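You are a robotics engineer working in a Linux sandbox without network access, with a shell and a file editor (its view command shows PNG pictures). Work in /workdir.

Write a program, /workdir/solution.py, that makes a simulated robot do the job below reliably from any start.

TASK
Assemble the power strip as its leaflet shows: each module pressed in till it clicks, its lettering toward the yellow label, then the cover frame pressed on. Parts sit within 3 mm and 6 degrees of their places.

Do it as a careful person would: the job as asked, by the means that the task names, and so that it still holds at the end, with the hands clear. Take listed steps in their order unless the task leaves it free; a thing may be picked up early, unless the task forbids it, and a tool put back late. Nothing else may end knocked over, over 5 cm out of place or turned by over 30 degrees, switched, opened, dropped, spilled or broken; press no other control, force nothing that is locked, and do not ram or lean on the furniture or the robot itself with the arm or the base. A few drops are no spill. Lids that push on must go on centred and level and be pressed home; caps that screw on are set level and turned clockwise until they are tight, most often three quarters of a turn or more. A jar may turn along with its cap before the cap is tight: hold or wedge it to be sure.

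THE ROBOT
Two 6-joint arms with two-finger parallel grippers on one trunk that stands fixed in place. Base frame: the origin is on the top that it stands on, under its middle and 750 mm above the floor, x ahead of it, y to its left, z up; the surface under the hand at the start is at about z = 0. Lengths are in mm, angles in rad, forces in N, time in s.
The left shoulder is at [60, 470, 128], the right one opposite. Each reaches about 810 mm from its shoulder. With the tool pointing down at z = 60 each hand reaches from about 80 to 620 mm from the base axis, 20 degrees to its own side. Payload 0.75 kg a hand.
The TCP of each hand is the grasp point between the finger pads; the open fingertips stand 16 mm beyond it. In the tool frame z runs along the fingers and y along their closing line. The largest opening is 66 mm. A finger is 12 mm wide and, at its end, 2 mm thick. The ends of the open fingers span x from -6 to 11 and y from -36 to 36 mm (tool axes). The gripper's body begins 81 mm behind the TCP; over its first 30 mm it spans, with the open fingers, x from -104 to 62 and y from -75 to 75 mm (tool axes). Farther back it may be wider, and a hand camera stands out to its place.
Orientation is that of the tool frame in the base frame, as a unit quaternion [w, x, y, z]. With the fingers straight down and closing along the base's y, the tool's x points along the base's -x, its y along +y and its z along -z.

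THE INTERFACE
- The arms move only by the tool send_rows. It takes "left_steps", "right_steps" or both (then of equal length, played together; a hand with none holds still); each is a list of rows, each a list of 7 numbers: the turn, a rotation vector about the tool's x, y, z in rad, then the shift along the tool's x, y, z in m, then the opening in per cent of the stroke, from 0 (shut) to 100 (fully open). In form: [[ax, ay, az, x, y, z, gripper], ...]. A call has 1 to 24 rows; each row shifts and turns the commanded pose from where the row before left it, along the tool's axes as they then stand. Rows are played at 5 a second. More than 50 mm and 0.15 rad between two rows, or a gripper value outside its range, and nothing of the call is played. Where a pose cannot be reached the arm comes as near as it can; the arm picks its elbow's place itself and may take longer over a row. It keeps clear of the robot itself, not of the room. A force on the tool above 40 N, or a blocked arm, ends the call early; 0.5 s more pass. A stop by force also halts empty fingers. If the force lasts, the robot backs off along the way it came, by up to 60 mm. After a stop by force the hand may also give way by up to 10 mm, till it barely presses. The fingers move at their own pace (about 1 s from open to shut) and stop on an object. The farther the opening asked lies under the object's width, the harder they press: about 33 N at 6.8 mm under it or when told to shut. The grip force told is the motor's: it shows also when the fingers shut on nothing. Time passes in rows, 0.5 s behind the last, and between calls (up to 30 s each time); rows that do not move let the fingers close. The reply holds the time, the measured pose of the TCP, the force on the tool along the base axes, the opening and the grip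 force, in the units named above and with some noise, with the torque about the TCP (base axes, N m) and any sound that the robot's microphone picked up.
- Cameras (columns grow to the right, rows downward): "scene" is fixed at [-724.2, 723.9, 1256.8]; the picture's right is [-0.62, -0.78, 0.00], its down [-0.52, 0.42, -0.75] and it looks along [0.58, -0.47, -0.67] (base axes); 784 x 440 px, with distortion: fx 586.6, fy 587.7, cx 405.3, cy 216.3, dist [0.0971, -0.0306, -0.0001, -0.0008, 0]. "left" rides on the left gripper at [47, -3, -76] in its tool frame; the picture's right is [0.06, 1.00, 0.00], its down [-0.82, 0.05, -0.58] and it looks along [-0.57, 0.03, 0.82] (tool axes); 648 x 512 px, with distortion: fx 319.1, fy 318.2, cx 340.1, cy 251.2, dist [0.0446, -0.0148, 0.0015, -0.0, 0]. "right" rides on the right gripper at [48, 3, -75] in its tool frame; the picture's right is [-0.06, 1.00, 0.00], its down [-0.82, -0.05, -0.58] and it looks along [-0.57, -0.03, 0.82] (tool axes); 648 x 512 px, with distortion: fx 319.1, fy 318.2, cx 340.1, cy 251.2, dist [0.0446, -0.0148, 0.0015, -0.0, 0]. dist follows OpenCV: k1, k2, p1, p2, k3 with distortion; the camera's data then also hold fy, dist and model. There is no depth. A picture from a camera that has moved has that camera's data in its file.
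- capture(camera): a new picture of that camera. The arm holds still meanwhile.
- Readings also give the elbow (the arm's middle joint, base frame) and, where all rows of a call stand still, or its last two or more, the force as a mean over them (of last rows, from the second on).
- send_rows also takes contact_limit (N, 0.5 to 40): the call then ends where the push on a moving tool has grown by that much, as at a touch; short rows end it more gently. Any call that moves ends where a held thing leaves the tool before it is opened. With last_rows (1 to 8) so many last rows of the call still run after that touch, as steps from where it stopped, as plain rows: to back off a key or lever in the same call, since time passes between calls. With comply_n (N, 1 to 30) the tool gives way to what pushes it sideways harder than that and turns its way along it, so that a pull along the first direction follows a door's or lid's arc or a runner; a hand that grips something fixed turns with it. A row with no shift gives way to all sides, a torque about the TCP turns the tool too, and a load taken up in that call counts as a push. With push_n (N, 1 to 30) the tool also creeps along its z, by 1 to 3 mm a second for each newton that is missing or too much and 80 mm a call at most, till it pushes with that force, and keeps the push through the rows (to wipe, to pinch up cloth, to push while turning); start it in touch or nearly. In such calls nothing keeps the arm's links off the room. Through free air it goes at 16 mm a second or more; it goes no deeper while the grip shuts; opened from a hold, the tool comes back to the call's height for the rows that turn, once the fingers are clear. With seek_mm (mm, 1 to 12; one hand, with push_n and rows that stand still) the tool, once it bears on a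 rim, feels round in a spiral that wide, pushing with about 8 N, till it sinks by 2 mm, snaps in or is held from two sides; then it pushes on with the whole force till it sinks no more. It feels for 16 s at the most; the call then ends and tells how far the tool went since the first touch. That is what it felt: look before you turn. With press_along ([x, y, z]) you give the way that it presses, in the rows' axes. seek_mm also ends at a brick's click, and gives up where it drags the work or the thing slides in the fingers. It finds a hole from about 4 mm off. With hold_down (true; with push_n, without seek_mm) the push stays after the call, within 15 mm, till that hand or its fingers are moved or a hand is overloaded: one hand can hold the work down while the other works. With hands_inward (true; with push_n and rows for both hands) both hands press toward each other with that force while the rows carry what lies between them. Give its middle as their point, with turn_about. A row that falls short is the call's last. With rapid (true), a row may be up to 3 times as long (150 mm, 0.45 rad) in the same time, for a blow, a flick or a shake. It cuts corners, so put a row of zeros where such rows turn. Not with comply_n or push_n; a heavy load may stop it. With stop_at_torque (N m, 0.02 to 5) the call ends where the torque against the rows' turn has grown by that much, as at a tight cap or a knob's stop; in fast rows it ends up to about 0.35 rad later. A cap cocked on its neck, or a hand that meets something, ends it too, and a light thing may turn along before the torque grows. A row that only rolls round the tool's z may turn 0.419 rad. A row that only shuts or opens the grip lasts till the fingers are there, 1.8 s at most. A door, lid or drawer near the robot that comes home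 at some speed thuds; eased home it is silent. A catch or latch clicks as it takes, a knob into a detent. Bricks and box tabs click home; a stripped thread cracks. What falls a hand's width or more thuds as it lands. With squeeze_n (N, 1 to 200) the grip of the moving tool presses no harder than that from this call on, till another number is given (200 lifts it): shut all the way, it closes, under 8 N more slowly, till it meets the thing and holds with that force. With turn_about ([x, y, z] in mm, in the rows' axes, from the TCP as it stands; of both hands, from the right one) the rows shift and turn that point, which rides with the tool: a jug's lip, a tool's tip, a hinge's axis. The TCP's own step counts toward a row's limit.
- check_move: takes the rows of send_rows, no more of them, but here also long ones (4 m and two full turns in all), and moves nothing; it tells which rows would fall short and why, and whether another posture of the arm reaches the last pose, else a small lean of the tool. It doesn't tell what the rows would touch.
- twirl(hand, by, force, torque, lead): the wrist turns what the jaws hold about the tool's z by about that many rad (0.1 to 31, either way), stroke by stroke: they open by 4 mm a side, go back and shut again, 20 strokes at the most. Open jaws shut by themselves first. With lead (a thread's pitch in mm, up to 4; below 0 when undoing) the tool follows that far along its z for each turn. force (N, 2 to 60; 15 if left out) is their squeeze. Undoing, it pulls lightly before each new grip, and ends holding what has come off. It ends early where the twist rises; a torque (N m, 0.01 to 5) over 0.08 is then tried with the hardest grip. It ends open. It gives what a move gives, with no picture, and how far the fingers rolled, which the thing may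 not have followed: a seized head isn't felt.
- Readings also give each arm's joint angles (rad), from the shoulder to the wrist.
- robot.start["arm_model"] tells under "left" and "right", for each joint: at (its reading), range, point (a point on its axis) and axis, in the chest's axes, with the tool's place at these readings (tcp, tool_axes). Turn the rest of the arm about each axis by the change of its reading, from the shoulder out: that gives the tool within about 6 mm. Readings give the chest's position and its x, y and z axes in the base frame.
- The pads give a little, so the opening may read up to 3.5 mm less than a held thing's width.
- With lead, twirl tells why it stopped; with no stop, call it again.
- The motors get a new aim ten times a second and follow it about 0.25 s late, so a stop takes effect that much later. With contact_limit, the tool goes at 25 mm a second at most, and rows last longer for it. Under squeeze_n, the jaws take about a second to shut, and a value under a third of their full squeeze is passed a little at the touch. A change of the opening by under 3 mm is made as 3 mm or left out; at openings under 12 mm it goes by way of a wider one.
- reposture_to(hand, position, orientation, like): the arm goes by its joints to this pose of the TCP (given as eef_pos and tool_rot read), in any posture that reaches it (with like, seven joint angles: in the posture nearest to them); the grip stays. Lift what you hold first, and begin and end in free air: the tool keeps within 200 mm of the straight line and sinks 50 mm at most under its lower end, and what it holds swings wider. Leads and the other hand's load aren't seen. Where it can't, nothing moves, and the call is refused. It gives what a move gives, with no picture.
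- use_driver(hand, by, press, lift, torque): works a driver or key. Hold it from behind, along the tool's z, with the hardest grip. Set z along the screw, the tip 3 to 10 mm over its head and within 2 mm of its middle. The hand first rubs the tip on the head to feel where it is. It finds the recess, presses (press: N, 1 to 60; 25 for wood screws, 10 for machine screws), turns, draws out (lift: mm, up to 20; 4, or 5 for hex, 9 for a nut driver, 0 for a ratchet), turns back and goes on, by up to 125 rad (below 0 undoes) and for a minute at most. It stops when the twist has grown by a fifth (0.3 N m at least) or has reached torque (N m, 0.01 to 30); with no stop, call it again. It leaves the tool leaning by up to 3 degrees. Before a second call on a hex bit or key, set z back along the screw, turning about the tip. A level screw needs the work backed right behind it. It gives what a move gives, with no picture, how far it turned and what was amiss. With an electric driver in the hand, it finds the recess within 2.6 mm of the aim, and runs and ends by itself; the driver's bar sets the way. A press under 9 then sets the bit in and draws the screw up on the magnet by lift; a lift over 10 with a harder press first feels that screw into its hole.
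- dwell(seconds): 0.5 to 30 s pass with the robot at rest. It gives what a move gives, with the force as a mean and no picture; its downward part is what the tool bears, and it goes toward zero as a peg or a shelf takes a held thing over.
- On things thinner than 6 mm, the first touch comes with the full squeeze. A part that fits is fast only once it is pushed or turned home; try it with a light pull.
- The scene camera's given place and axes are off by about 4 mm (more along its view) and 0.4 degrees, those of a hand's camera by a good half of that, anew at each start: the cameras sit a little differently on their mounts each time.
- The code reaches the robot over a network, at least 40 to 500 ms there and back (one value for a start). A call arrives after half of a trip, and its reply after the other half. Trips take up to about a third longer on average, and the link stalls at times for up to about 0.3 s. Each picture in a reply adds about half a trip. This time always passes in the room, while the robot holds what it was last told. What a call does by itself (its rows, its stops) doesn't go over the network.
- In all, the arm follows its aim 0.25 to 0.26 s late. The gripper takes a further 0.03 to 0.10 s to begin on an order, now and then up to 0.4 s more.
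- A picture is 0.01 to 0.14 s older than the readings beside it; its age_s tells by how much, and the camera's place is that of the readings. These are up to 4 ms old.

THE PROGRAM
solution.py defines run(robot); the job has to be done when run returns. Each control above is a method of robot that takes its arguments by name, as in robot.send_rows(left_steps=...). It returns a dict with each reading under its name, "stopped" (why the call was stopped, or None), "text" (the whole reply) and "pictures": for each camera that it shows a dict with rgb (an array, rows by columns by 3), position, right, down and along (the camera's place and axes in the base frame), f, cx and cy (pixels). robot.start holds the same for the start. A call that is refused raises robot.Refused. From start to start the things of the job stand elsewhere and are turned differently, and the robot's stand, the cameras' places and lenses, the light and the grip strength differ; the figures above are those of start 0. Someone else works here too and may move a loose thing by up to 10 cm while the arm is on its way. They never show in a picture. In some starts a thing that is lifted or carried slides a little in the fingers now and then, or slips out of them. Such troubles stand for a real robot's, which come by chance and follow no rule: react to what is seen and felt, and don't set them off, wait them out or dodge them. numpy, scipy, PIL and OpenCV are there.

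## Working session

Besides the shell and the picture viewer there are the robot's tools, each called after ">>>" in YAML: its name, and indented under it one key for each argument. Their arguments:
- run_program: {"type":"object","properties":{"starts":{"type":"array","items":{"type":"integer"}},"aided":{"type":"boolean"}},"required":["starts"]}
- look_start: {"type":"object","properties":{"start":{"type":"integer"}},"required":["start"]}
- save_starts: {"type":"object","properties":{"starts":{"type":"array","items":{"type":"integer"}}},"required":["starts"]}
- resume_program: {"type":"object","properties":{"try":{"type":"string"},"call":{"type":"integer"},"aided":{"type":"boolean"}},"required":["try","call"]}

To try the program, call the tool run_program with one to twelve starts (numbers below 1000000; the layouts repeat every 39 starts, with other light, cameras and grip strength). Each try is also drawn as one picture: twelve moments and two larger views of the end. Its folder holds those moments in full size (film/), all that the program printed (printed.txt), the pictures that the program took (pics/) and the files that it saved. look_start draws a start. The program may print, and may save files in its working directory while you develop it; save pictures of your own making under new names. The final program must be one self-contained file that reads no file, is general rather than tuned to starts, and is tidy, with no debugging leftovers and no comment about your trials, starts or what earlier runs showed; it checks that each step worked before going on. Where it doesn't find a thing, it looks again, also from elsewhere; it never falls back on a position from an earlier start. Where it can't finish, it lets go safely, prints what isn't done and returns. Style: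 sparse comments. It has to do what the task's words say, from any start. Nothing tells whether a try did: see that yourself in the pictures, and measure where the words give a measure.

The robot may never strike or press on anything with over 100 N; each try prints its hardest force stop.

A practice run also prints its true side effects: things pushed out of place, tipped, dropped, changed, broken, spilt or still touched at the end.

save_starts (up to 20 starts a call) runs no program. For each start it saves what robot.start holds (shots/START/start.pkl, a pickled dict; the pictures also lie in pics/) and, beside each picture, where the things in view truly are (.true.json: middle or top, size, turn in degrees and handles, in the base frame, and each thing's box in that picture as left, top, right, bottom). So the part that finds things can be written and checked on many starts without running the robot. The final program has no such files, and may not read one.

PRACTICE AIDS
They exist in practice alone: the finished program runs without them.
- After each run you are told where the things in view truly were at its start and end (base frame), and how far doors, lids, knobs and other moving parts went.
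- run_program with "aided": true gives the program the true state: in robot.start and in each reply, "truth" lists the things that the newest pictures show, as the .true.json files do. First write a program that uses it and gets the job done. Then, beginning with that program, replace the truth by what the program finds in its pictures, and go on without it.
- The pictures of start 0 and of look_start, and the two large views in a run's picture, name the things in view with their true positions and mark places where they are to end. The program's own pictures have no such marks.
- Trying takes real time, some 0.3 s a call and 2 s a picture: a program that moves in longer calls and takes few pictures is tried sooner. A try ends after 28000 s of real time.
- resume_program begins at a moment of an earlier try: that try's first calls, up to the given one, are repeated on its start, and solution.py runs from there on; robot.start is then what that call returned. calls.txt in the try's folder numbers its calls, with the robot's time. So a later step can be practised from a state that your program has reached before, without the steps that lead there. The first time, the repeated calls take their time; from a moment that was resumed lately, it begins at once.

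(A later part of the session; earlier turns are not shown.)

```bash
cd /workdir; cat shots/2/pics/000_scene.true.json; echo; cat > tab.py <<'E'
import json,pickle
import numpy as np
for s in range(40):
    T={}
    for c in ['scene','left','right']:
        for t in json.load(open(f'shots/{s}/pics/000_{c}.true.json'))['things']:
            T[(t['name'],tuple(t.get('centre',())))]=t
    d=pickle.load(open(f'shots/{s}/start.pkl','rb'))
    p=d['pictures']['scene']
    print(s,'cam',p['position'].round(),p['f'],'L',d['left_eef_pos'],'R',d['right_eef_pos'], d['arm_model']['left']['point'][1][:2])
    o=''
    for t in T.values():
        if 'size' not in t: o+=' ?'+str(t); continue
        c=[int(x) for x in t['centre']]
        o+=' %s(%d,%d|%d%s)'%(t['name'][:2],c[0],c[1],t['yaw'],'' if t['tilt']==0 else ' t%d z%d'%(t['tilt'],t['foot_top_z'][1]))
        if t['name'][:2] in('st','co') and t['size'][0]!=248: o+=str(t['size'])
    print('   ',o)
E
python3 tab.py
```

```text
{"time_s": 0.0, "things": [{"name": "strip housing", "centre": [108.0, -3.0, 15.0], "size": [248.0, 58.0, 30.0], "yaw": 82.0, "tilt": 0, "foot_top_z": [0.0, 30.0], "box": [294, 221, 396, 319]}, {"name": "white socket module", "centre": [198.0, -34.0, 13.0], "size": [42.0, 42.0, 26.0], "yaw": 97.0, "tilt": 0, "foot_top_z": [0.0, 26.0], "box": [376, 238, 409, 269]}, {"name": "white socket module", "centre": [274.0, -119.0, 13.0], "size": [42.0, 42.0, 26.0], "yaw": 146.0, "tilt": 0, "foot_top_z": [0.0, 26.0], "box": [442, 243, 471, 270]}, {"name": "orange charger module", "centre": [445.0, -364.0, 13.0], "size": [42.0, 42.0, 26.0], "yaw": 29.0, "tilt": 0, "foot_top_z": [0.0, 26.0], "box": [619, 263, 650, 294]}, {"name": "white socket module", "centre": [198.0, 172.0, 13.0], "size": [42.0, 42.0, 26.0], "yaw":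 109.0, "tilt": 0, "foot_top_z": [0.0, 26.0], "box": [308, 195, 338, 220]}, {"name": "blue data module", "centre": [132.0, -337.0, 11.0], "size": [21.0, 42.0, 26.0], "yaw": -175.0, "tilt": 90, "foot_top_z": [0.0, 21.0], "box": [486, 352, 522, 387]}, {"name": "blue data module", "centre": [240.0, 104.0, 11.0], "size": [21.0, 42.0, 26.0], "yaw": -106.0, "tilt": 90, "foot_top_z": [0.0, 21.0], "box": [349, 204, 373, 224]}, {"name": "cover frame", "centre": [377.0, -24.0, 6.0], "size": [248.0, 58.0, 12.0], "yaw": -94.0, "tilt": 0, "foot_top_z": [0.0, 12.0], "box": [405, 184, 513, 253]}, {"name": "power strip leaflet", "centre": [529.0, 100.0, 133.0], "size": [420.0, 193.0, 265.0], "yaw": -90.0, "tilt": 0, "foot_top_z": [0.0, 265.0], "box": [368, 25, 574, 224]}, {"name": "tea towel", "centre": [446.0, 465.0, 3.0], "corners": [[571.0, 364.0, 1.0], [572.0, 560.0, 9.0], [320.0, 565.0, 1.0], [322.0, 366.0, 1.0]], "top_z": 16.0, "own_corners": [[320.0, 565.0, 1.0], [319.0, 559.0, 3.0], [327.0, 560.0, 4.0], [330.0, 563.0, 7.0]], "lies_open": 0.26, "box": [268, 102, 380, 159]}]}
0 cam [-724.  724. 1257.] 586.6 L [287.9, -8.4, 216.0] R [366.1, -344.2, 269.6] [60.0, 470.0]
     st(139,-113|-5) wh(237,94|100) wh(245,-213|-148) or(358,-285|-88) wh(146,132|-102) bl(432,-206|90 t90 z21) bl(149,-3|10 t90 z21) co(346,-51|-99) po(529,83|-86)
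1 cam [-297.  560.  670.] 531.0 L [344.8, 71.4, 215.7] R [319.4, -149.7, 238.3] [60.0, 470.0]
     st(248,-54|-86) wh(142,327|-6) wh(487,-341|144) or(206,-415|167) wh(146,39|-80) bl(171,-184|-42 t90 z21) bl(292,266|6 t90 z21) co(345,-31|-92) po(526,-21|-88)
2 cam [-362. -661.  656.] 586.6 L [302.0, 183.1, 259.9] R [339.1, -96.8, 217.0] [60.0, 470.0]
     st(108,-3|82) wh(198,-34|97) wh(274,-119|146) or(445,-364|29) wh(198,172|109) bl(132,-337|-175 t90 z21) bl(240,104|-106 t90 z21) co(377,-24|-94) po(529,100|-90) ?{'name': 'tea towel', 'centre': [446.0, 465.0, 3.0], 'corners': [[571.0, 364.0, 1.0], [572.0, 560.0, 9.0], [320.0, 565.0, 1.0], [322.0, 366.0, 1.0]], 'top_z': 16.0, 'own_corners': [[320.0, 565.0, 1.0], [319.0, 559.0, 3.0], [327.0, 560.0, 4.0], [330.0, 563.0, 7.0]], 'lies_open': 0.26}
3 cam [-377.  524.  780.] 560.1 L [318.4, 270.8, 303.7] R [288.8, 0.9, 215.8] [60.0, 470.0]
     st(91,110|7) wh(181,254|136) wh(-4,-203|140) or(340,-192|-159) wh(13,280|45) bl(96,-129|-60 t90 z21) bl(199,-146|16 t90 z21) co(267,-35|-90) po(429,100|-90) ?{'name': 'tea towel', 'centre': [346.0, 465.0, 3.0], 'corners': [[471.0, 364.0, 1.0], [472.0, 560.0, 9.0], [220.0, 565.0, 1.0], [222.0, 366.0, 1.0]], 'top_z': 16.0, 'own_corners': [[220.0, 565.0, 1.0], [219.0, 559.0, 3.0], [227.0, 560.0, 4.0], [230.0, 563.0, 7.0]], 'lies_open': 0.26}
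4 cam [-360. -567.  701.] 586.6 L [342.3, 83.4, 215.5] R [342.2, -239.0, 250.8] [60.0, 470.0]
     st(253,-29|-81) wh(119,-109|-75) wh(159,-277|-21) or(314,-206|19) wh(114,0|-60) bl(376,-331|-148 t90 z21) bl(317,180|60 t90 z21) co(363,-14|-88) po(529,100|-90)
5 cam [-245. -540.  692.] 517.1 L [453.3, 383.1, 217.6] R [346.0, -68.9, 216.3] [60.0, 470.0]
     st(202,23|69) wh(300,366|0) wh(142,-256|-78) or(-26,-175|-172) wh(141,254|39) bl(232,-161|140 t90 z21) bl(249,237|39 t90 z21) co(322,2|-90) ?{'name': 'tea towel', 'centre': [396.0, 515.0, 3.0], 'corners': [[521.0, 414.0, 1.0], [522.0, 610.0, 9.0], [270.0, 615.0, 1.0], [272.0, 416.0, 1.0]], 'top_z': 16.0, 'own_corners': [[270.0, 615.0, 1.0], [269.0, 609.0, 3.0], [277.0, 610.0, 4.0], [280.0, 613.0, 7.0]], 'lies_open': 0.26} po(479,122|-86) us(716,-76|-111 t180 z92) us(719,-186|-90 t180 z92)
6 cam [-207.  457.  851.] 586.6 L [380.3, 363.0, 289.7] R [289.0, 1.0, 215.9] [60.0, 470.0]
     st(200,53|118) wh(58,177|118) wh(244,-217|116) or(128,-117|164) wh(235,223|-77) bl(410,-255|-168 t90 z21) bl(305,260|-130 t90 z21) co(364,49|90) po(529,200|-90) ?{'name': 'tea towel', 'centre': [446.0, 565.0, 3.0], 'corners': [[571.0, 464.0, 1.0], [572.0, 660.0, 9.0], [320.0, 665.0, 1.0], [322.0, 466.0, 1.0]], 'top_z': 16.0, 'own_corners': [[320.0, 665.0, 1.0], [319.0, 659.0, 3.0], [327.0, 660.0, 4.0], [330.0, 663.0, 7.0]], 'lies_open': 0.26}
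7 cam [-270.  503.  861.] 586.6 L [341.5, 428.6, 263.2] R [288.5, 7.5, 215.3] [60.0, 470.0]
     st(113,175|-100) wh(214,262|1) wh(214,55|24) or(303,-175|-23) wh(219,175|104) bl(298,-260|152 t90 z21) bl(196,-63|108 t90 z21) co(320,20|-90) po(466,151|-90) ?{'name': 'tea towel', 'centre': [396.0, 515.0, 3.0], 'corners': [[521.0, 414.0, 1.0], [522.0, 610.0, 9.0], [270.0, 615.0, 1.0], [272.0, 416.0, 1.0]], 'top_z': 16.0, 'own_corners': [[270.0, 615.0, 1.0], [269.0, 609.0, 3.0], [277.0, 610.0, 4.0], [280.0, 613.0, 7.0]], 'lies_open': 0.26}
8 cam [-410. -589.  594.] 586.6 L [321.5, 144.8, 241.7] R [339.1, -97.8, 239.3] [60.0, 470.0]
     st(231,-97|-86) wh(119,-171|8) wh(120,-9|-40) or(316,-321|176) wh(253,145|179) bl(178,-323|1 t90 z21) bl(164,146|-150 t90 z21) co(320,-80|-90) po(467,66|-90) ?{'name': 'tea towel', 'centre': [396.0, 415.0, 3.0], 'corners': [[521.0, 314.0, 1.0], [522.0, 510.0, 9.0], [270.0, 515.0, 1.0], [272.0, 316.0, 1.0]], 'top_z': 16.0, 'own_corners': [[270.0, 515.0, 1.0], [269.0, 509.0, 3.0], [277.0, 510.0, 4.0], [280.0, 513.0, 7.0]], 'lies_open': 0.26} us(716,-176|-111 t180 z92)
9 cam [-419.  449.  663.] 586.6 L [361.6, 208.2, 216.7] R [341.4, -89.0, 215.6] [60.0, 470.0]
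     st(176,-21|-84) wh(79,-166|-115) wh(163,-220|36) or(273,-229|-41) wh(161,231|138) bl(100,-330|-62 t90 z21) bl(56,83|37 t90 z21) co(269,123|-93) po(431,103|-87) ?{'name': 'tea towel', 'centre': [346.0, 515.0, 3.0], 'corners': [[471.0, 414.0, 1.0], [472.0, 610.0, 9.0], [220.0, 615.0, 1.0], [222.0, 416.0, 1.0]], 'top_z': 16.0, 'own_corners': [[220.0, 615.0, 1.0], [219.0, 609.0, 3.0], [227.0, 610.0, 4.0], [230.0, 613.0, 7.0]], 'lies_open': 0.26} us(669,-186|-90 t180 z92) pi(679,-307|-90 t180 z92)
10 cam [-111.   92. 1002.] 522.4 L [336.9, 102.4, 217.2] R [382.8, -234.3, 217.5] [60.0, 470.0]
     st(144,-42|81) wh(130,150|-134) wh(102,-328|69) or(483,-224|4) wh(272,202|57) bl(281,-290|-35 t90 z21) bl(201,165|169 t90 z21) co(291,-46|-97) po(529,100|-90) us(769,-236|-90 t180 z92) us(766,-126|-111 t180 z92) ?{'name': 'tea towel', 'centre': [446.0, 465.0, 3.0], 'corners': [[571.0, 364.0, 1.0], [572.0, 560.0, 9.0], [320.0, 565.0, 1.0], [322.0, 366.0, 1.0]], 'top_z': 16.0, 'own_corners': [[320.0, 565.0, 1.0], [319.0, 559.0, 3.0], [327.0, 560.0, 4.0], [330.0, 563.0, 7.0]], 'lies_open': 0.26} pi(779,-357|-90 t180 z92)
11 cam [-113.  -78.  994.] 539.8 L [347.4, 58.9, 216.1] R [347.5, -230.8, 218.3] [60.0, 470.0]
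     st(163,-233|170) wh(192,143|130) wh(266,-344|-104) or(130,-45|4) wh(290,276|-134) bl(450,-275|-180 t90 z21) bl(355,191|105 t90 z21) co(280,5|-89) po(529,76|-87)
12 cam [-365. -502.  743.] 586.6 L [395.2, 469.5, 203.3] R [297.1, -294.6, 329.5] [60.0, 470.0]
     st(272,-32|-79) wh(85,-69|-5) wh(175,-334|-103) or(174,-264|56) wh(97,27|174) bl(457,-284|-93 t90 z21) bl(145,-125|-98 t90 z21) co(379,-108|-90) ?{'name': 'tea towel', 'centre': [446.0, 415.0, 3.0], 'corners': [[571.0, 314.0, 1.0], [572.0, 510.0, 9.0], [319.0, 515.0, 1.0], [322.0, 316.0, 1.0]], 'top_z': 16.0, 'own_corners': [[319.0, 515.0, 1.0], [319.0, 509.0, 3.0], [327.0, 510.0, 4.0], [330.0, 513.0, 7.0]], 'lies_open': 0.26}
13 cam [-223.  823. 1097.] 586.6 L [310.6, 167.6, 240.7] R [331.7, -120.5, 217.0] [60.0, 470.0]
     st(200,-48|54) wh(349,333|-172) wh(326,-215|-6) or(411,-320|30) wh(266,243|-176) bl(209,-235|129 t90 z21) bl(111,155|121 t90 z21) co(356,-13|-90) po(523,66|-92) ?{'name': 'tea towel', 'centre': [446.0, 465.0, 3.0], 'corners': [[571.0, 364.0, 1.0], [572.0, 560.0, 9.0], [320.0, 565.0, 1.0], [322.0, 366.0, 1.0]], 'top_z': 16.0, 'own_corners': [[320.0, 565.0, 1.0], [319.0, 559.0, 3.0], [327.0, 560.0, 4.0], [330.0, 563.0, 7.0]], 'lies_open': 0.26}
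14 cam [-378.  482.  664.] 561.3 L [323.1, 139.4, 217.0] R [322.0, -145.1, 254.7] [60.0, 470.0]
     st(169,-44|109) wh(332,200|-66) wh(258,-419|-168) or(433,-309|-2) wh(226,352|145) bl(409,-240|29 t90 z21) bl(232,154|111 t90 z21) co(351,-70|-88) po(520,90|-89) ?{'name': 'tea towel', 'centre': [446.0, 465.0, 3.0], 'corners': [[571.0, 364.0, 1.0], [572.0, 560.0, 9.0], [320.0, 565.0, 1.0], [322.0, 366.0, 1.0]], 'top_z': 16.0, 'own_corners': [[320.0, 565.0, 1.0], [319.0, 559.0, 3.0], [327.0, 560.0, 4.0], [330.0, 563.0, 7.0]], 'lies_open': 0.26}
15 cam [-362.  690. 1488.] 586.6 L [288.5, -4.7, 215.9] R [264.1, -324.5, 342.0] [60.0, 470.0]
     st(190,-165|-75) wh(222,86|12) wh(222,-437|-142) or(364,-295|-149) wh(153,126|-105) bl(33,-86|118 t90 z21) bl(214,165|-6 t90 z21) co(334,-78|-91) po(483,42|-89)
16 cam [-364.  629.  619.] 586.6 L [328.5, 126.2, 216.0] R [324.3, -137.5, 216.7] [60.0, 470.0]
     st(278,-26|-90) wh(276,293|-13) wh(92,2|-103) or(306,-224|-124) wh(179,-73|-56) bl(450,-269|124 t90 z21) bl(303,156|-18 t90 z21) co(370,-30|-90) po(532,86|-88) ?{'name': 'tea towel', 'centre': [446.0, 465.0, 3.0], 'corners': [[571.0, 364.0, 1.0], [572.0, 560.0, 9.0], [320.0, 565.0, 1.0], [322.0, 366.0, 1.0]], 'top_z': 16.0, 'own_corners': [[320.0, 565.0, 1.0], [319.0, 559.0, 3.0], [327.0, 560.0, 4.0], [330.0, 563.0, 7.0]], 'lies_open': 0.26}
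17 cam [-296. -470.  694.] 586.6 L [326.9, 260.3, 276.2] R [351.3, -36.7, 215.6] [60.0, 470.0]
     st(154,55|-114) wh(248,248|60) wh(361,-190|114) or(445,-199|81) wh(311,322|-109) bl(190,-123|156 t90 z21) bl(324,231|135 t90 z21) co(342,-1|-83) po(522,90|-91) ?{'name': 'tea towel', 'centre': [446.0, 465.0, 3.0], 'corners': [[571.0, 364.0, 1.0], [572.0, 560.0, 9.0], [320.0, 565.0, 1.0], [322.0, 366.0, 1.0]], 'top_z': 16.0, 'own_corners': [[320.0, 565.0, 1.0], [319.0, 559.0, 3.0], [327.0, 560.0, 4.0], [330.0, 563.0, 7.0]], 'lies_open': 0.26} us(766,-126|-111 t180 z92)
18 cam [-118.  592.  872.] 586.6 L [360.9, 430.2, 255.3] R [288.9, -8.3, 215.6] [60.0, 470.0]
     st(191,71|26) wh(108,277|61) wh(189,-60|26) or(450,-252|145) wh(366,128|173) bl(267,-187|151 t90 z21) bl(273,295|-171 t90 z21) co(383,-83|-88) ?{'name': 'tea towel', 'centre': [446.0, 465.0, 3.0], 'corners': [[571.0, 364.0, 1.0], [572.0, 560.0, 9.0], [320.0, 565.0, 1.0], [322.0, 366.0, 1.0]], 'top_z': 16.0, 'own_corners': [[320.0, 565.0, 1.0], [319.0, 559.0, 3.0], [327.0, 560.0, 4.0], [330.0, 563.0, 7.0]], 'lies_open': 0.26} po(535,89|-90)
19 cam [-431. -902.  805.] 586.6 L [345.7, 70.1, 216.4] R [341.8, -238.5, 218.7] [60.0, 470.0]
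     st(168,-128|-92) wh(187,75|159) wh(374,-302|-120) wh(328,105|-3) bl(282,-224|49 t90 z21) bl(374,219|87 t90 z21) co(340,-59|69) po(527,97|-91)
20 cam [-689. -976. 1201.] 586.6 L [339.3, 244.4, 251.9] R [345.8, -71.0, 214.9] [60.0, 470.0]
     st(275,61|-96) wh(184,-18|-94) wh(456,-267|63) or(115,-42|-67) wh(121,85|-126) bl(137,-113|-32 t90 z21) bl(197,234|25 t90 z21) co(364,70|-89) po(521,178|-90) ?{'name': 'tea towel', 'centre': [446.0, 565.0, 3.0], 'corners': [[571.0, 464.0, 1.0], [572.0, 660.0, 9.0], [319.0, 665.0, 1.0], [322.0, 466.0, 1.0]], 'top_z': 16.0, 'own_corners': [[319.0, 665.0, 1.0], [319.0, 659.0, 3.0], [327.0, 660.0, 4.0], [330.0, 663.0, 7.0]], 'lies_open': 0.26}
21 cam [-552. -902.  825.] 586.6 L [310.9, 399.3, 292.3] R [395.4, -469.7, 203.2] [60.0, 470.0]
     st(165,127|-46) wh(187,347|66) wh(246,-28|12) or(381,-19|169) wh(269,286|-125) bl(231,-201|150 t90 z21) bl(310,471|-28 t90 z21) co(374,231|-90) po(527,294|-89) ?{'name': 'tea towel', 'centre': [446.0, 665.0, 3.0], 'corners': [[571.0, 564.0, 1.0], [572.0, 760.0, 9.0], [319.0, 765.0, 1.0], [322.0, 566.0, 1.0]], 'top_z': 16.0, 'own_corners': [[319.0, 765.0, 1.0], [319.0, 759.0, 3.0], [327.0, 760.0, 4.0], [330.0, 763.0, 7.0]], 'lies_open': 0.26}
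22 cam [-372. -542. 1207.] 586.6 L [338.8, 244.6, 218.2] R [341.2, -88.8, 216.5] [60.0, 470.0]
     st(273,83|-81) wh(237,316|-125) wh(194,-128|1) or(270,-109|146) wh(366,118|-21) bl(253,-193|-6 t90 z21) bl(102,124|148 t90 z21) co(480,-168|118) po(529,200|-90) ?{'name': 'tea towel', 'centre': [446.0, 565.0, 3.0], 'corners': [[571.0, 464.0, 1.0], [572.0, 660.0, 9.0], [320.0, 665.0, 1.0], [322.0, 466.0, 1.0]], 'top_z': 16.0, 'own_corners': [[320.0, 665.0, 1.0], [319.0, 659.0, 3.0], [327.0, 660.0, 4.0], [330.0, 663.0, 7.0]], 'lies_open': 0.26}
23 cam [-449. 1045. 1315.] 586.6 L [308.6, 282.6, 295.8] R [288.6, -6.5, 215.8] [60.0, 470.0]
     st(280,122|-95) wh(181,364|-15) wh(146,-141|-172) or(249,-326|-168) wh(181,61|-173) bl(91,40|-119 t90 z21) bl(301,392|39 t90 z21) co(372,73|-88) po(529,200|-90) ?{'name': 'tea towel', 'centre': [446.0, 565.0, 3.0], 'corners': [[571.0, 464.0, 1.0], [572.0, 660.0, 9.0], [319.0, 665.0, 1.0], [322.0, 466.0, 1.0]], 'top_z': 16.0, 'own_corners': [[319.0, 665.0, 1.0], [319.0, 659.0, 3.0], [327.0, 660.0, 4.0], [330.0, 663.0, 7.0]], 'lies_open': 0.26}
24 cam [-241.  473.  755.] 526.1 L [337.5, 246.7, 238.2] R [341.7, -87.3, 216.6] [60.0, 470.0]
     st(273,2|97) wh(273,-179|-135) wh(286,-253|116) or(184,-361|-122) wh(259,362|111) bl(134,38|43 t90 z21) bl(344,171|29 t90 z21) co(370,-30|-90) po(515,105|-90) ?{'name': 'tea towel', 'centre': [446.0, 465.0, 3.0], 'corners': [[571.0, 364.0, 1.0], [572.0, 560.0, 9.0], [320.0, 565.0, 1.0], [322.0, 366.0, 1.0]], 'top_z': 16.0, 'own_corners': [[320.0, 565.0, 1.0], [319.0, 559.0, 3.0], [327.0, 560.0, 4.0], [330.0, 563.0, 7.0]], 'lies_open': 0.26}
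25 cam [-285.  641. 1062.] 586.6 L [291.5, 200.4, 305.2] R [346.2, -69.5, 215.3] [60.0, 470.0]
     st(229,10|-91) wh(194,254|-61) wh(467,-120|8) or(21,-95|79) wh(298,184|73) bl(355,-267|-41 t90 z21) bl(137,59|-99 t90 z21) co(315,6|-93) po(479,150|-90) us(716,-76|-111 t180 z92) us(719,-186|-90 t180 z92) ?{'name': 'tea towel', 'centre': [396.0, 515.0, 3.0], 'corners': [[521.0, 414.0, 1.0], [522.0, 610.0, 9.0], [270.0, 615.0, 1.0], [272.0, 416.0, 1.0]], 'top_z': 16.0, 'own_corners': [[270.0, 615.0, 1.0], [269.0, 609.0, 3.0], [277.0, 610.0, 4.0], [280.0, 613.0, 7.0]], 'lies_open': 0.26}
26 cam [-583. -928.  867.] 586.6 L [359.2, 453.6, 239.4] R [395.3, -469.6, 203.2] [60.0, 470.0]
     st(233,215|76) wh(65,-69|-6) wh(202,-25|56) or(199,-128|23) wh(82,280|27) bl(146,-270|172 t90 z21) bl(127,-87|90 t90 z21) co(335,-62|-90) ?{'name': 'tea towel', 'centre': [396.0, 465.0, 3.0], 'corners': [[521.0, 364.0, 1.0], [522.0, 560.0, 9.0], [269.0, 565.0, 1.0], [272.0, 366.0, 1.0]], 'top_z': 16.0, 'own_corners': [[269.0, 565.0, 1.0], [269.0, 559.0, 3.0], [277.0, 560.0, 4.0], [280.0, 563.0, 7.0]], 'lies_open': 0.26} pi(729,-357|-90 t180 z92) po(479,100|-90) us(719,-236|-90 t180 z92)
27 cam [-450. -563.  806.] 586.6 L [369.3, 390.5, 263.9] R [395.4, -470.5, 203.5] [60.0, 470.0]
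     st(44,209|-66) wh(202,22|77) wh(82,-87|-42) or(190,-88|149) wh(197,397|-14) bl(95,-15|-139 t90 z21) bl(164,105|-132 t90 z21) co(282,55|-94) po(462,231|-90) ?{'name': 'tea towel', 'centre': [396.0, 615.0, 3.0], 'corners': [[521.0, 514.0, 1.0], [522.0, 710.0, 9.0], [269.0, 715.0, 1.0], [272.0, 516.0, 1.0]], 'top_z': 16.0, 'own_corners': [[269.0, 715.0, 1.0], [269.0, 709.0, 3.0], [277.0, 710.0, 4.0], [280.0, 713.0, 7.0]], 'lies_open': 0.26} pi(729,-207|-90 t180 z92)
28 cam [-174.  634. 1096.] 586.6 L [302.9, 182.6, 266.4] R [335.0, -110.4, 217.0] [60.0, 470.0]
     st(185,-97|-171) wh(135,64|135) wh(214,76|-3) or(138,-317|130) wh(224,8|-71) bl(264,-187|-161 t90 z21) bl(169,197|142 t90 z21) co(377,-11|-91) po(524,61|-91) ?{'name': 'tea towel', 'centre': [446.0, 465.0, 3.0], 'corners': [[571.0, 364.0, 1.0], [572.0, 560.0, 9.0], [319.0, 565.0, 1.0], [322.0, 366.0, 1.0]], 'top_z': 16.0, 'own_corners': [[319.0, 565.0, 1.0], [319.0, 559.0, 3.0], [327.0, 560.0, 4.0], [330.0, 563.0, 7.0]], 'lies_open': 0.26}
29 cam [-119.  589. 1137.] 586.6 L [330.6, 121.8, 217.4] R [396.8, -251.6, 217.7] [60.0, 470.0]
     st(198,19|177) wh(131,142|-6) wh(158,-191|126) or(350,-401|57) wh(204,-79|-10) bl(347,-289|131 t90 z21) bl(277,120|-140 t90 z21) co(370,-80|-90) po(525,45|-88) ?{'name': 'tea towel', 'centre': [446.0, 415.0, 3.0], 'corners': [[571.0, 314.0, 1.0], [572.0, 510.0, 9.0], [320.0, 515.0, 1.0], [322.0, 316.0, 1.0]], 'top_z': 16.0, 'own_corners': [[320.0, 515.0, 1.0], [319.0, 509.0, 3.0], [327.0, 510.0, 4.0], [330.0, 513.0, 7.0]], 'lies_open': 0.26} us(769,-286|-90 t180 z92) us(766,-176|-111 t180 z92) pi(779,-407|-90 t180 z92)
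30 cam [-209.  410.  828.] 586.6 L [374.9, 182.2, 216.5] R [318.6, -151.2, 216.5] [60.0, 470.0]
     st(279,-27|-86) wh(235,255|145) wh(196,-189|-59) or(288,-299|-40) wh(312,218|-113) bl(435,-257|-158 t90 z21) bl(142,-34|-163 t90 z21) co(374,-84|91) po(533,101|-88) ?{'name': 'tea towel', 'centre': [446.0, 465.0, 3.0], 'corners': [[571.0, 364.0, 1.0], [572.0, 560.0, 9.0], [320.0, 565.0, 1.0], [322.0, 366.0, 1.0]], 'top_z': 16.0, 'own_corners': [[320.0, 565.0, 1.0], [319.0, 559.0, 3.0], [327.0, 560.0, 4.0], [330.0, 563.0, 7.0]], 'lies_open': 0.26}
31 cam [-338. -412. 1149.] 586.6 L [298.5, 293.2, 339.3] R [288.5, -8.0, 216.1] [60.0, 470.0]
     st(290,25|90) wh(372,307|-69) wh(458,-162|87) or(154,65|15) wh(203,351|-125) bl(173,192|82 t90 z21) bl(245,421|-79 t90 z21) co(382,111|-89) po(529,200|-90)
32 cam [-290.  460.  829.] 586.6 L [300.3, 186.2, 286.3] R [285.3, -42.8, 243.2] [60.0, 470.0]
     st(260,7|-88) wh(188,268|6) wh(114,-172|-156) or(450,-189|11) wh(122,89|44) bl(247,-195|-139 t90 z21) bl(253,317|115 t90 z21) co(369,-24|-91) po(530,84|-86) ?{'name': 'tea towel', 'centre': [446.0, 465.0, 3.0], 'corners': [[571.0, 364.0, 1.0], [572.0, 560.0, 9.0], [320.0, 565.0, 1.0], [322.0, 366.0, 1.0]], 'top_z': 16.0, 'own_corners': [[320.0, 565.0, 1.0], [319.0, 559.0, 3.0], [327.0, 560.0, 4.0], [330.0, 563.0, 7.0]], 'lies_open': 0.26}
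33 cam [-237. -498.  762.] 540.6 L [372.9, 186.1, 216.9] R [338.6, -100.0, 247.6] [60.0, 470.0]
     st(171,-27|-87) wh(294,308|-66) wh(369,-223|-32) or(199,-364|85) wh(184,202|-124) bl(345,-146|18 t90 z21) bl(380,236|13 t90 z21) co(311,47|-77) po(533,105|-90) ?{'name': 'tea towel', 'centre': [446.0, 465.0, 3.0], 'corners': [[571.0, 364.0, 1.0], [572.0, 560.0, 9.0], [319.0, 565.0, 1.0], [322.0, 366.0, 1.0]], 'top_z': 16.0, 'own_corners': [[319.0, 565.0, 1.0], [319.0, 559.0, 3.0], [327.0, 560.0, 4.0], [330.0, 563.0, 7.0]], 'lies_open': 0.26}
34 cam [-122. -392.  852.] 586.6 L [327.1, 131.0, 215.9] R [311.8, -164.7, 266.0] [60.0, 470.0]
     st(287,52|-87) wh(107,-80|155) wh(202,-188|88) or(304,-193|-167) wh(151,92|99) bl(395,-153|85 t90 z21) bl(182,-109|43 t90 z21) co(381,31|-90) po(529,150|-90)
35 cam [-404. 1106. 1272.] 586.6 L [281.7, 214.9, 321.8] R [287.7, -21.1, 216.2] [60.0, 470.0]
     st(279,30|87) wh(134,68|-171) wh(195,-323|-59) or(385,-279|47) wh(197,320|180) bl(172,-34|-127 t90 z21) bl(84,240|-75 t90 z21) co(359,-76|-91) po(523,28|-89) ?{'name': 'tea towel', 'centre': [446.0, 465.0, 3.0], 'corners': [[571.0, 364.0, 1.0], [572.0, 560.0, 9.0], [320.0, 565.0, 1.0], [322.0, 366.0, 1.0]], 'top_z': 16.0, 'own_corners': [[320.0, 565.0, 1.0], [319.0, 559.0, 3.0], [327.0, 560.0, 4.0], [330.0, 563.0, 7.0]], 'lies_open': 0.26, 'box': [661, 322, 682, 328]}
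36 cam [-320.  461.  636.] 580.5 L [392.8, 255.3, 217.6] R [335.0, -108.0, 217.1] [60.0, 470.0]
     st(203,-104|117) wh(72,150|175) wh(139,68|-89) or(260,-332|-145) wh(248,103|57) bl(358,-256|-68 t90 z21) bl(246,202|-132 t90 z21) co(370,-5|-88) po(529,57|-87) ?{'name': 'tea towel', 'centre': [446.0, 465.0, 3.0], 'corners': [[571.0, 364.0, 1.0], [572.0, 560.0, 9.0], [319.0, 565.0, 1.0], [322.0, 366.0, 1.0]], 'top_z': 16.0, 'own_corners': [[319.0, 565.0, 1.0], [319.0, 559.0, 3.0], [327.0, 560.0, 4.0], [330.0, 563.0, 7.0]], 'lies_open': 0.26}
37 cam [-208.  563. 1168.] 586.6 L [350.0, 39.7, 214.6] R [332.8, -252.0, 240.0] [60.0, 470.0]
     st(226,-41|-85) wh(139,-173|-109) wh(140,-261|15) or(313,-227|-40) wh(153,143|-8) bl(486,-232|112 t90 z21) bl(138,-56|-112 t90 z21) co(354,65|-78) po(533,89|-89)
38 cam [-212. -518.  780.] 472.0 L [296.1, 193.4, 290.4] R [352.3, -28.5, 216.4] [60.0, 470.0]
     st(170,-22|-127) wh(194,282|-57) wh(170,-321|-7) or(207,-241|-140) wh(118,243|-105) bl(310,-200|-130 t90 z21) bl(275,325|161 t90 z21) co(320,20|-90) po(466,139|-91) us(716,-76|-111 t180 z92) us(719,-186|-90 t180 z92) ?{'name': 'tea towel', 'centre': [396.0, 515.0, 3.0], 'corners': [[521.0, 414.0, 1.0], [522.0, 610.0, 9.0], [270.0, 615.0, 1.0], [272.0, 416.0, 1.0]], 'top_z': 16.0, 'own_corners': [[270.0, 615.0, 1.0], [269.0, 609.0, 3.0], [277.0, 610.0, 4.0], [280.0, 613.0, 7.0]], 'lies_open': 0.26}
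39 cam [-113.  809.  965.] 586.6 L [349.8, 42.1, 215.9] R [334.6, -380.9, 315.6] [60.0, 470.0]
     st(139,-113|-5) wh(237,94|100) wh(245,-213|-148) or(358,-285|-88) wh(146,132|-102) bl(432,-206|90 t90 z21) bl(149,-3|10 t90 z21) co(346,-51|-99) po(529,83|-86)
```

```bash
cd /workdir; mkdir -p v; cat > mont.py <<'E'
import sys,cv2,numpy as np
def mont(files,out,cols=3,scale=1,rot=False,labels=None):
    ims=[]
    for i,f in enumerate(files):
        im=cv2.imread(f) if isinstance(f,str) else f.copy()
        if rot: im=im[::-1,::-1].copy()
        if scale!=1: im=cv2.resize(im,None,fx=scale,fy=scale,interpolation=cv2.INTER_AREA if scale<1 else cv2.INTER_CUBIC)
        lab=labels[i] if labels else (f[-28:] if isinstance(f,str) else str(i))
        cv2.putText(im,str(lab),(3,14),0,0.45,(0,255,255),1)
        ims.append(im)
    h=max(i.shape[0] for i in ims); w=max(i.shape[1] for i in ims)
    rows=(len(ims)+cols-1)//cols
    M=np.zeros((rows*h,cols*w,3),np.uint8)
    for k,im in enumerate(ims):
        M[k//cols*h:k//cols*h+im.shape[0],k%cols*w:k%cols*w+im.shape[1]]=im
    cv2.imwrite(out,M)
E
python3 -c "
from mont import *
mont([f'shots/{s}/pics/000_left.png' for s in [0,1,2,4,10,11,14,16,19,22,24,34]],'v/a.png',cols=3,rot=True)
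mont([f'shots/{s}/pics/000_scene.png' for s in range(2,10)],'v/b.png',cols=2)
"
```

```text
(no output)
```

View /workdir/v/a.png

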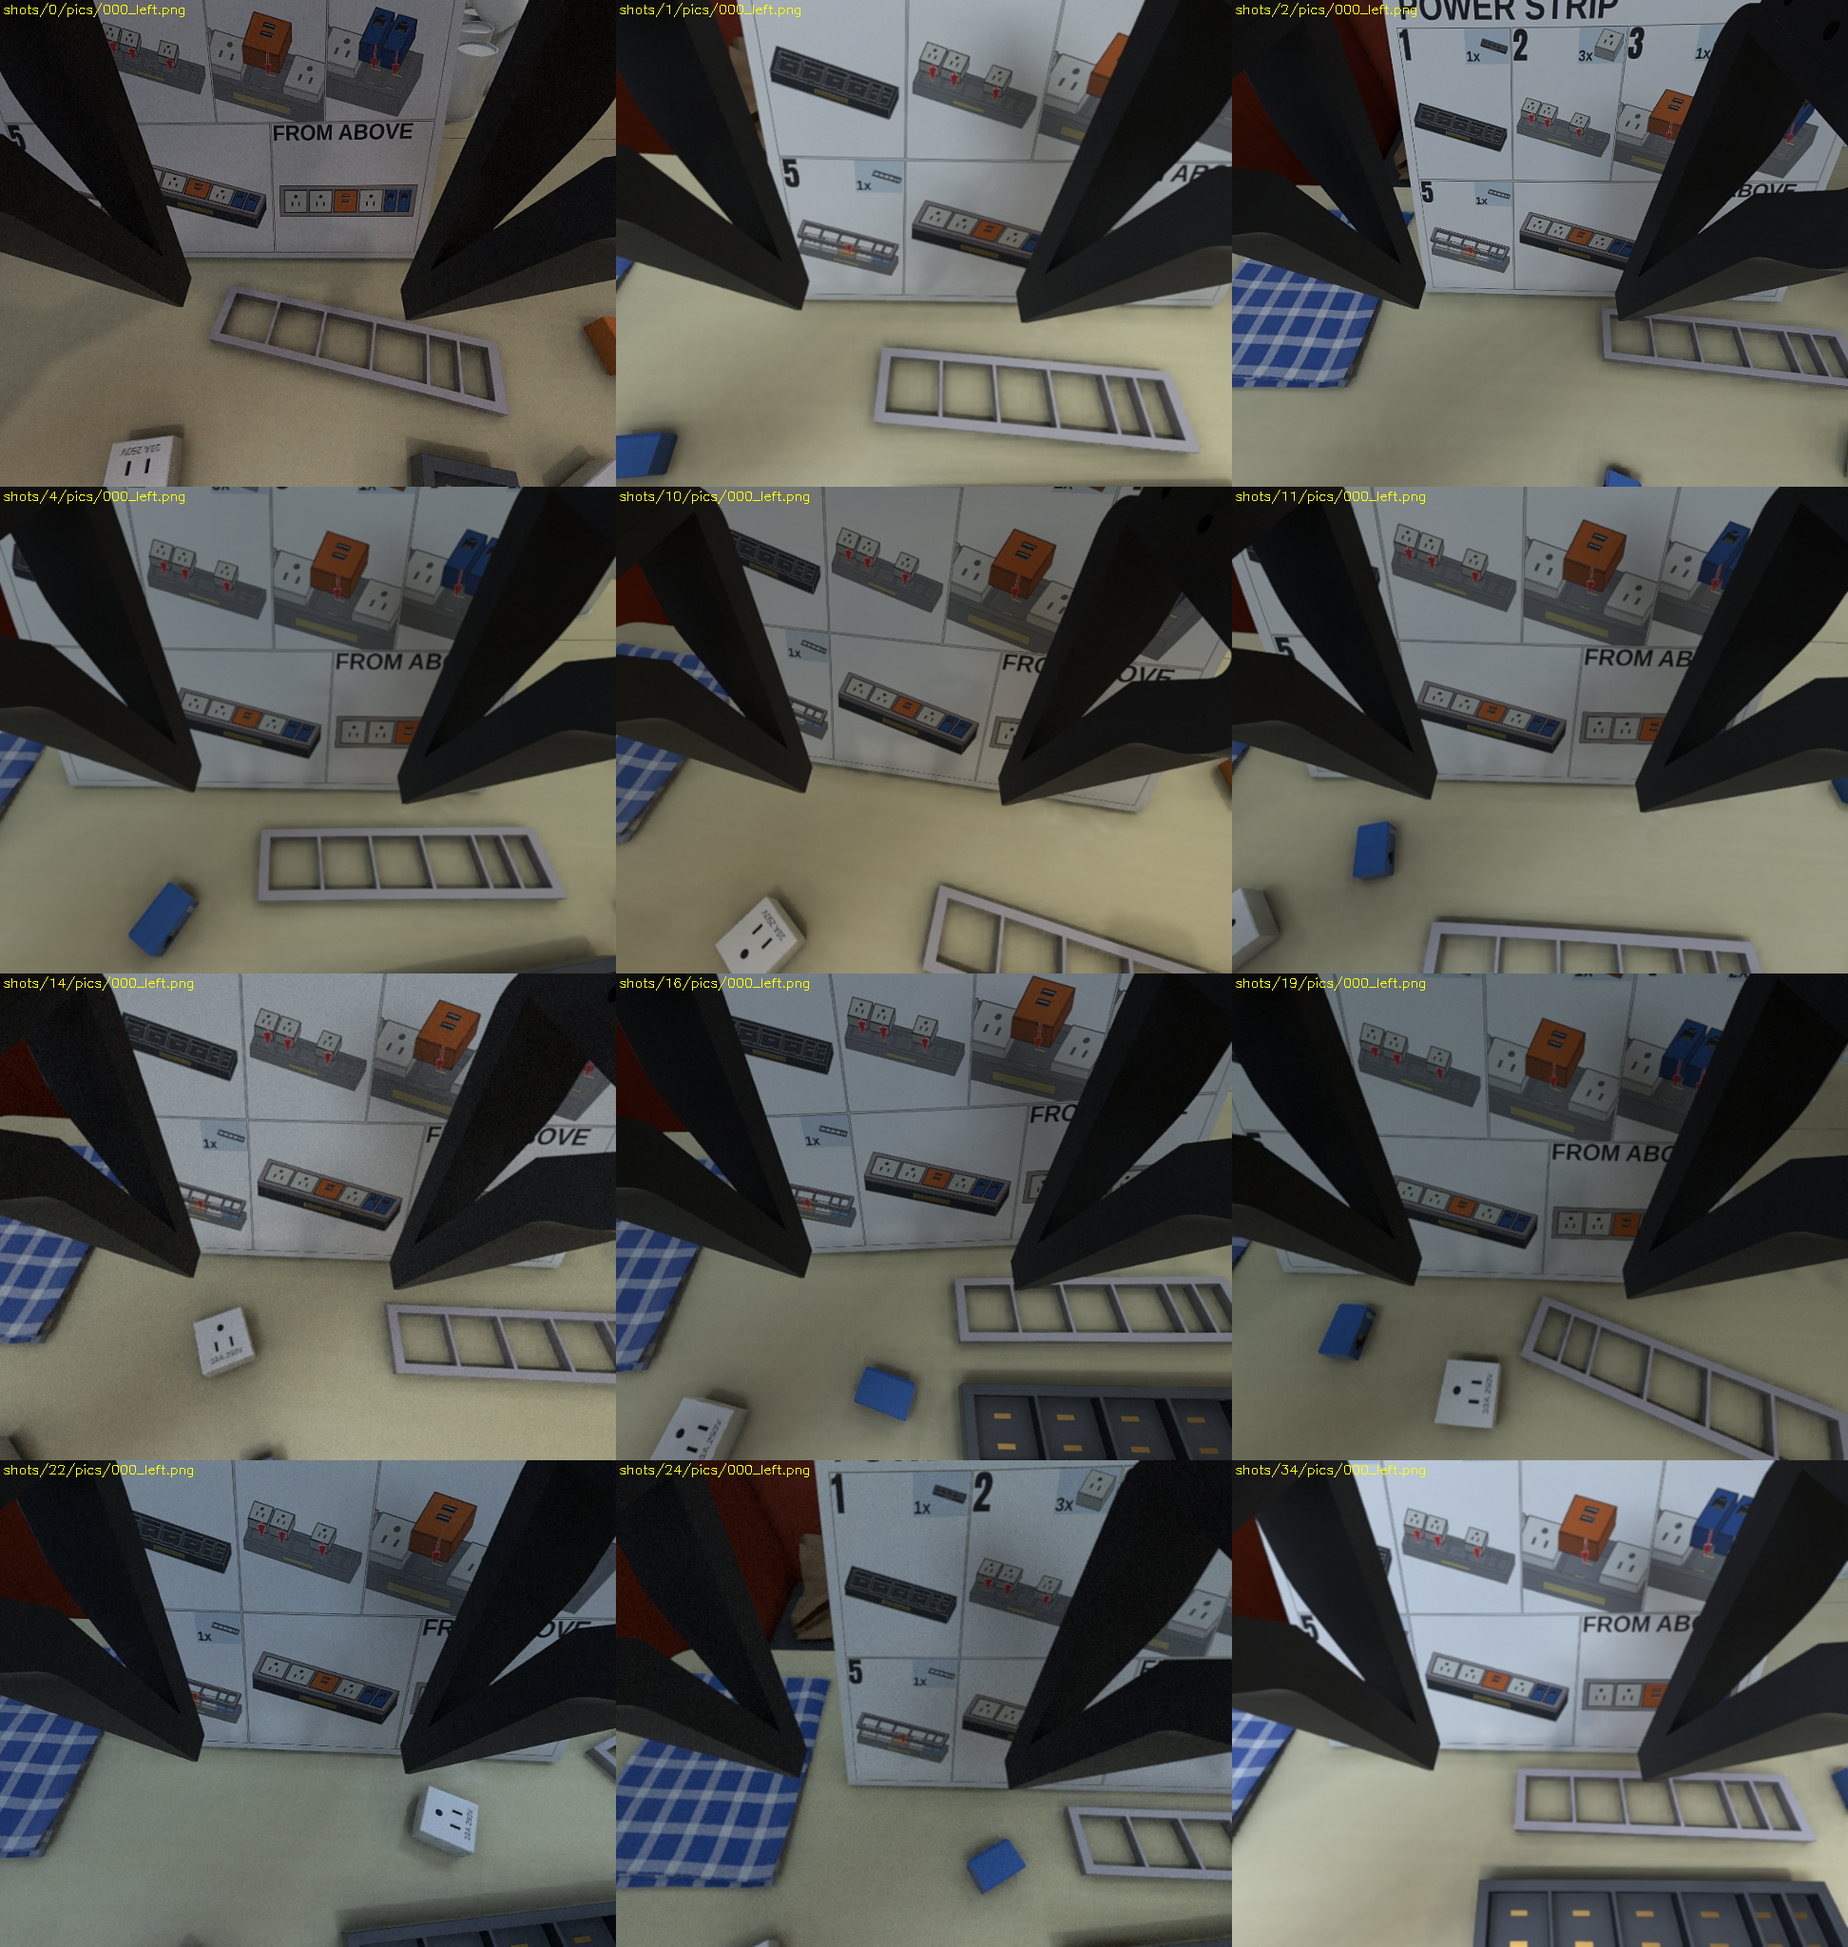

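View /workdir/v/b.png

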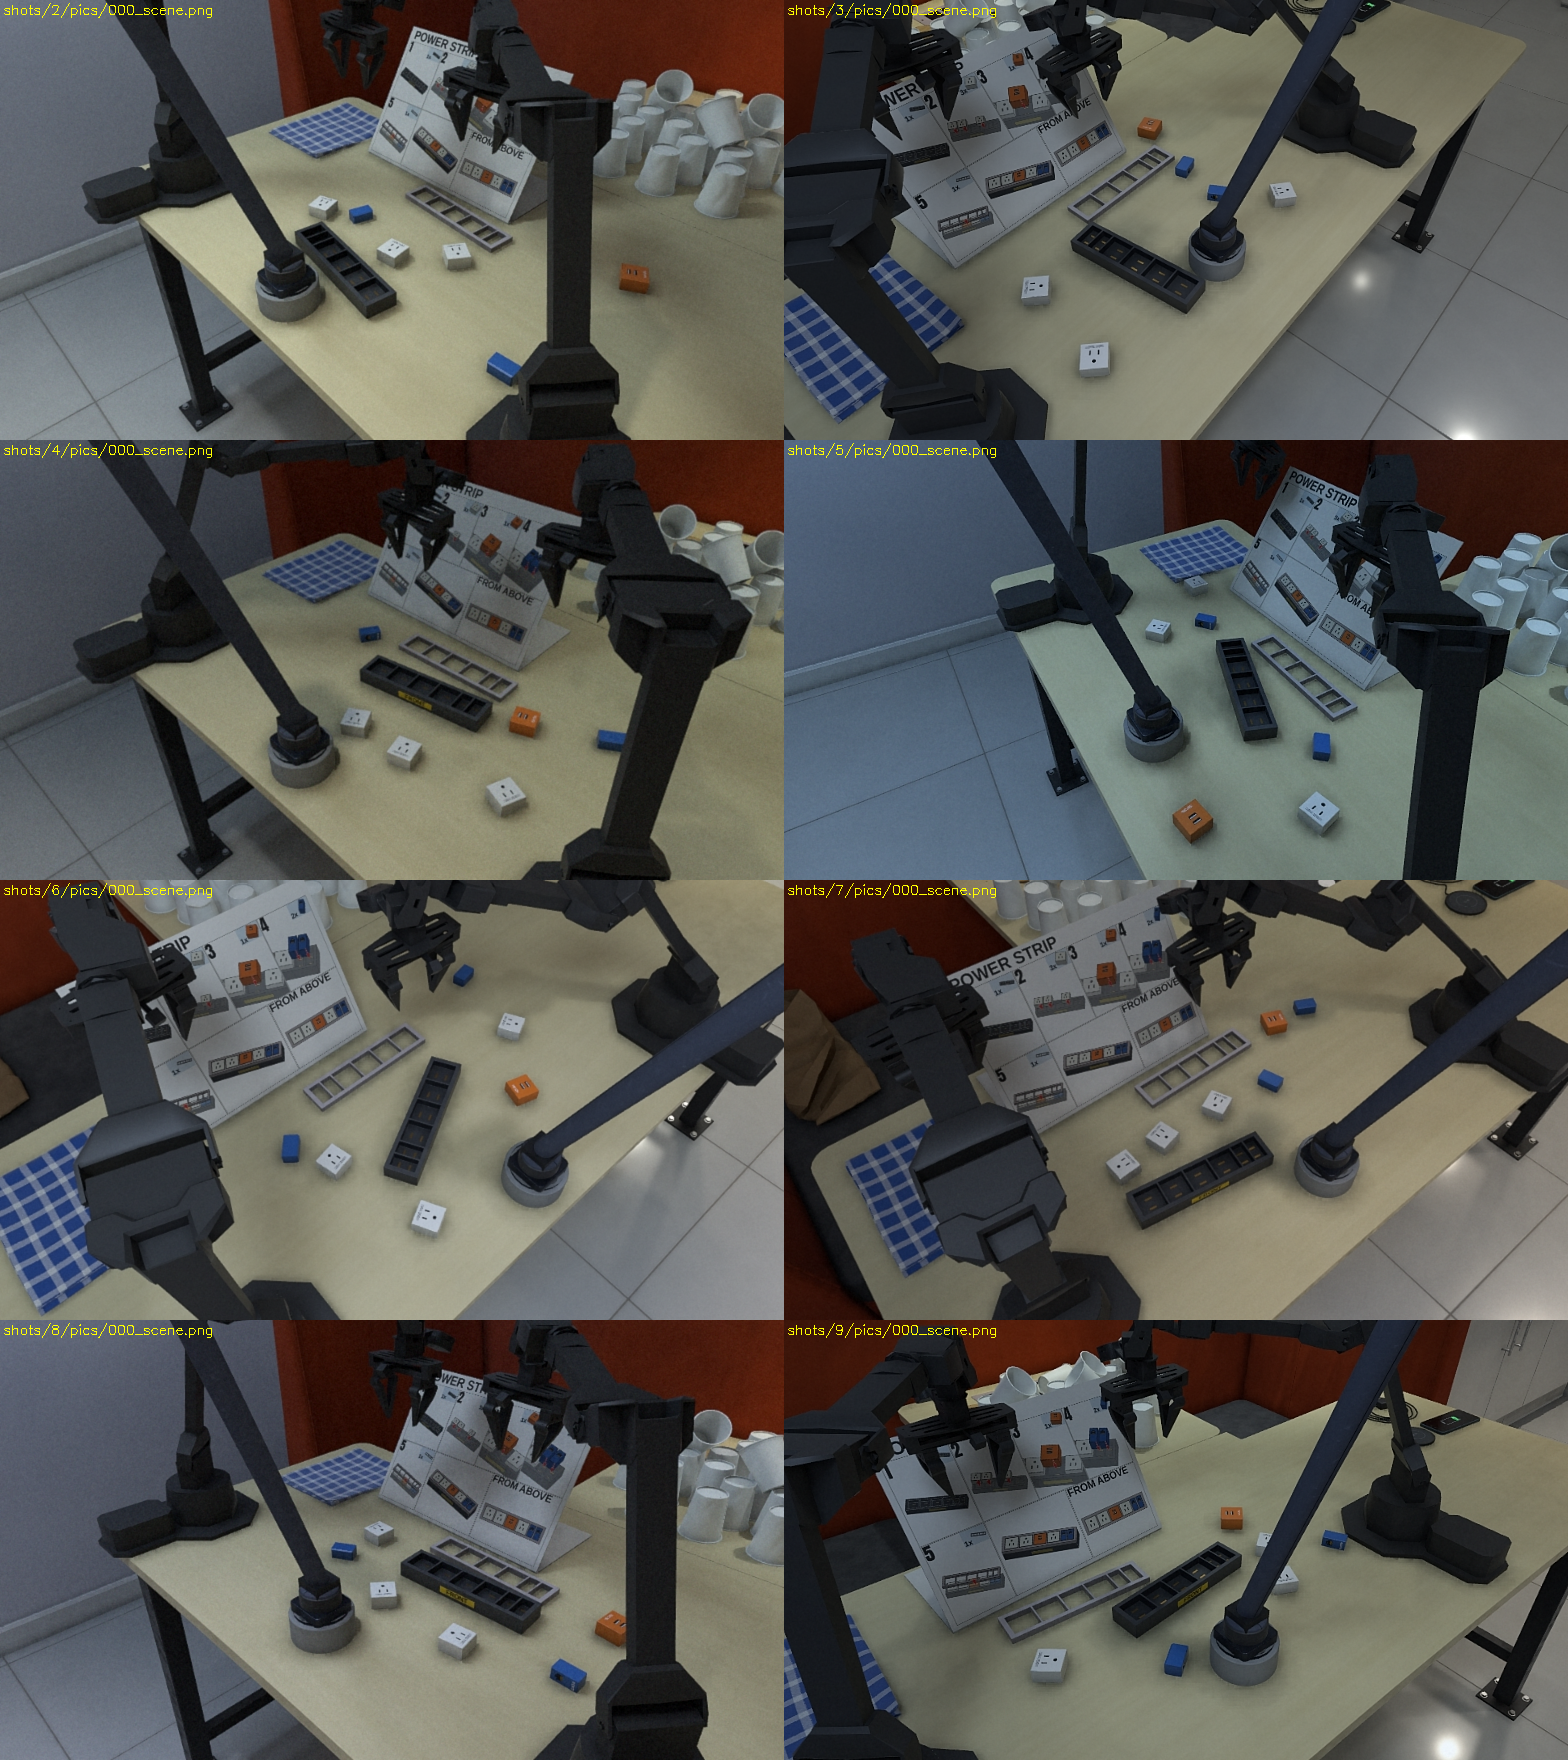

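```bash
cd /workdir; cat > solution.py <<'E'
import numpy as np, pickle, time
from scipy.spatial.transform import Rotation as Rot
LOG=[]
def qR(q): return Rot.from_quat([q[1],q[2],q[3],q[0]]).as_matrix()
def down(yaw,tilt=0):
    return Rot.from_euler('z',yaw,degrees=True).as_matrix()@np.diag([-1.,1,-1])@Rot.from_euler('y',tilt,degrees=True).as_matrix()
def run(robot):
    st=robot.start
    cmd={h:[np.array(st[h+'_eef_pos']),qR(st[h+'_tool_rot'])] for h in('left','right')}
    def log(tag,r):
        LOG.append((tag,r,{h:(c[0].copy(),c[1].copy()) for h,c in cmd.items()}))
    log('start',st)
    def move(h,p,R,g=100,hold=0,**kw):
        p=np.array(p,float); p0,R0=cmd[h]
        rv=Rot.from_matrix(R0.T@R).as_rotvec()
        n=max(1,int(np.ceil(max(np.linalg.norm(p-p0)/35,np.linalg.norm(rv)/0.14))))
        rows=[];Rk=R0
        for k in range(n):
            rows.append([*(rv/n),*(Rk.T@(p-p0)/n/1000),g]); Rk=Rk@Rot.from_rotvec(rv/n).as_matrix()
        rows+=[[0]*6+[g]]*hold
        while rows:
            r=robot.send_rows(**{h+'_steps':[[float(x) for x in w] for w in rows[:24]]},**kw); rows=rows[24:]
        cmd[h]=[p,R]
        q=np.array(r[h+'_eef_pos']); e=np.degrees(Rot.from_matrix(qR(r[h+'_tool_rot'])@R.T).as_rotvec())
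        print(h,p,'err',(q-p).round(1),e.round(1),'F',r[h+'_force'],r['stopped'],list(r.get('pictures',{})),r['time_s'])
        log('move',r)
        return r
    def cap(h):
        r=robot.capture(camera=h); log('cap',r); return r
    r=move('left',[250,330,230],down(0))
    print(r['text'])
    for p,R in [([260,-30,200],down(0)),([260,-30,200],down(0)),([260,-30,200],down(0)),([260,-30,130],down(0,20)),([260,-90,90],down(0,20)),([260,30,90],down(0,20)),([260,-30,90],down(0,0)),([300,-30,130],down(0,25)),([330,-30,100],down(0,25)),([300,-210,100],down(0,25)),([300,-210,60],down(0,0)),([360,-330,100],down(0,0)),([360,-330,100],down(60,0)),([360,-330,100],down(120,0)),([180,-280,80],down(120,0))]:
        move('right',p,R); r=cap('right')
    print(r['text']); print(r.keys()); print(r.get('truth'))
    cap('scene')
    pickle.dump(LOG,open('log.pkl','wb'))
E
```

```text
(no output)
```

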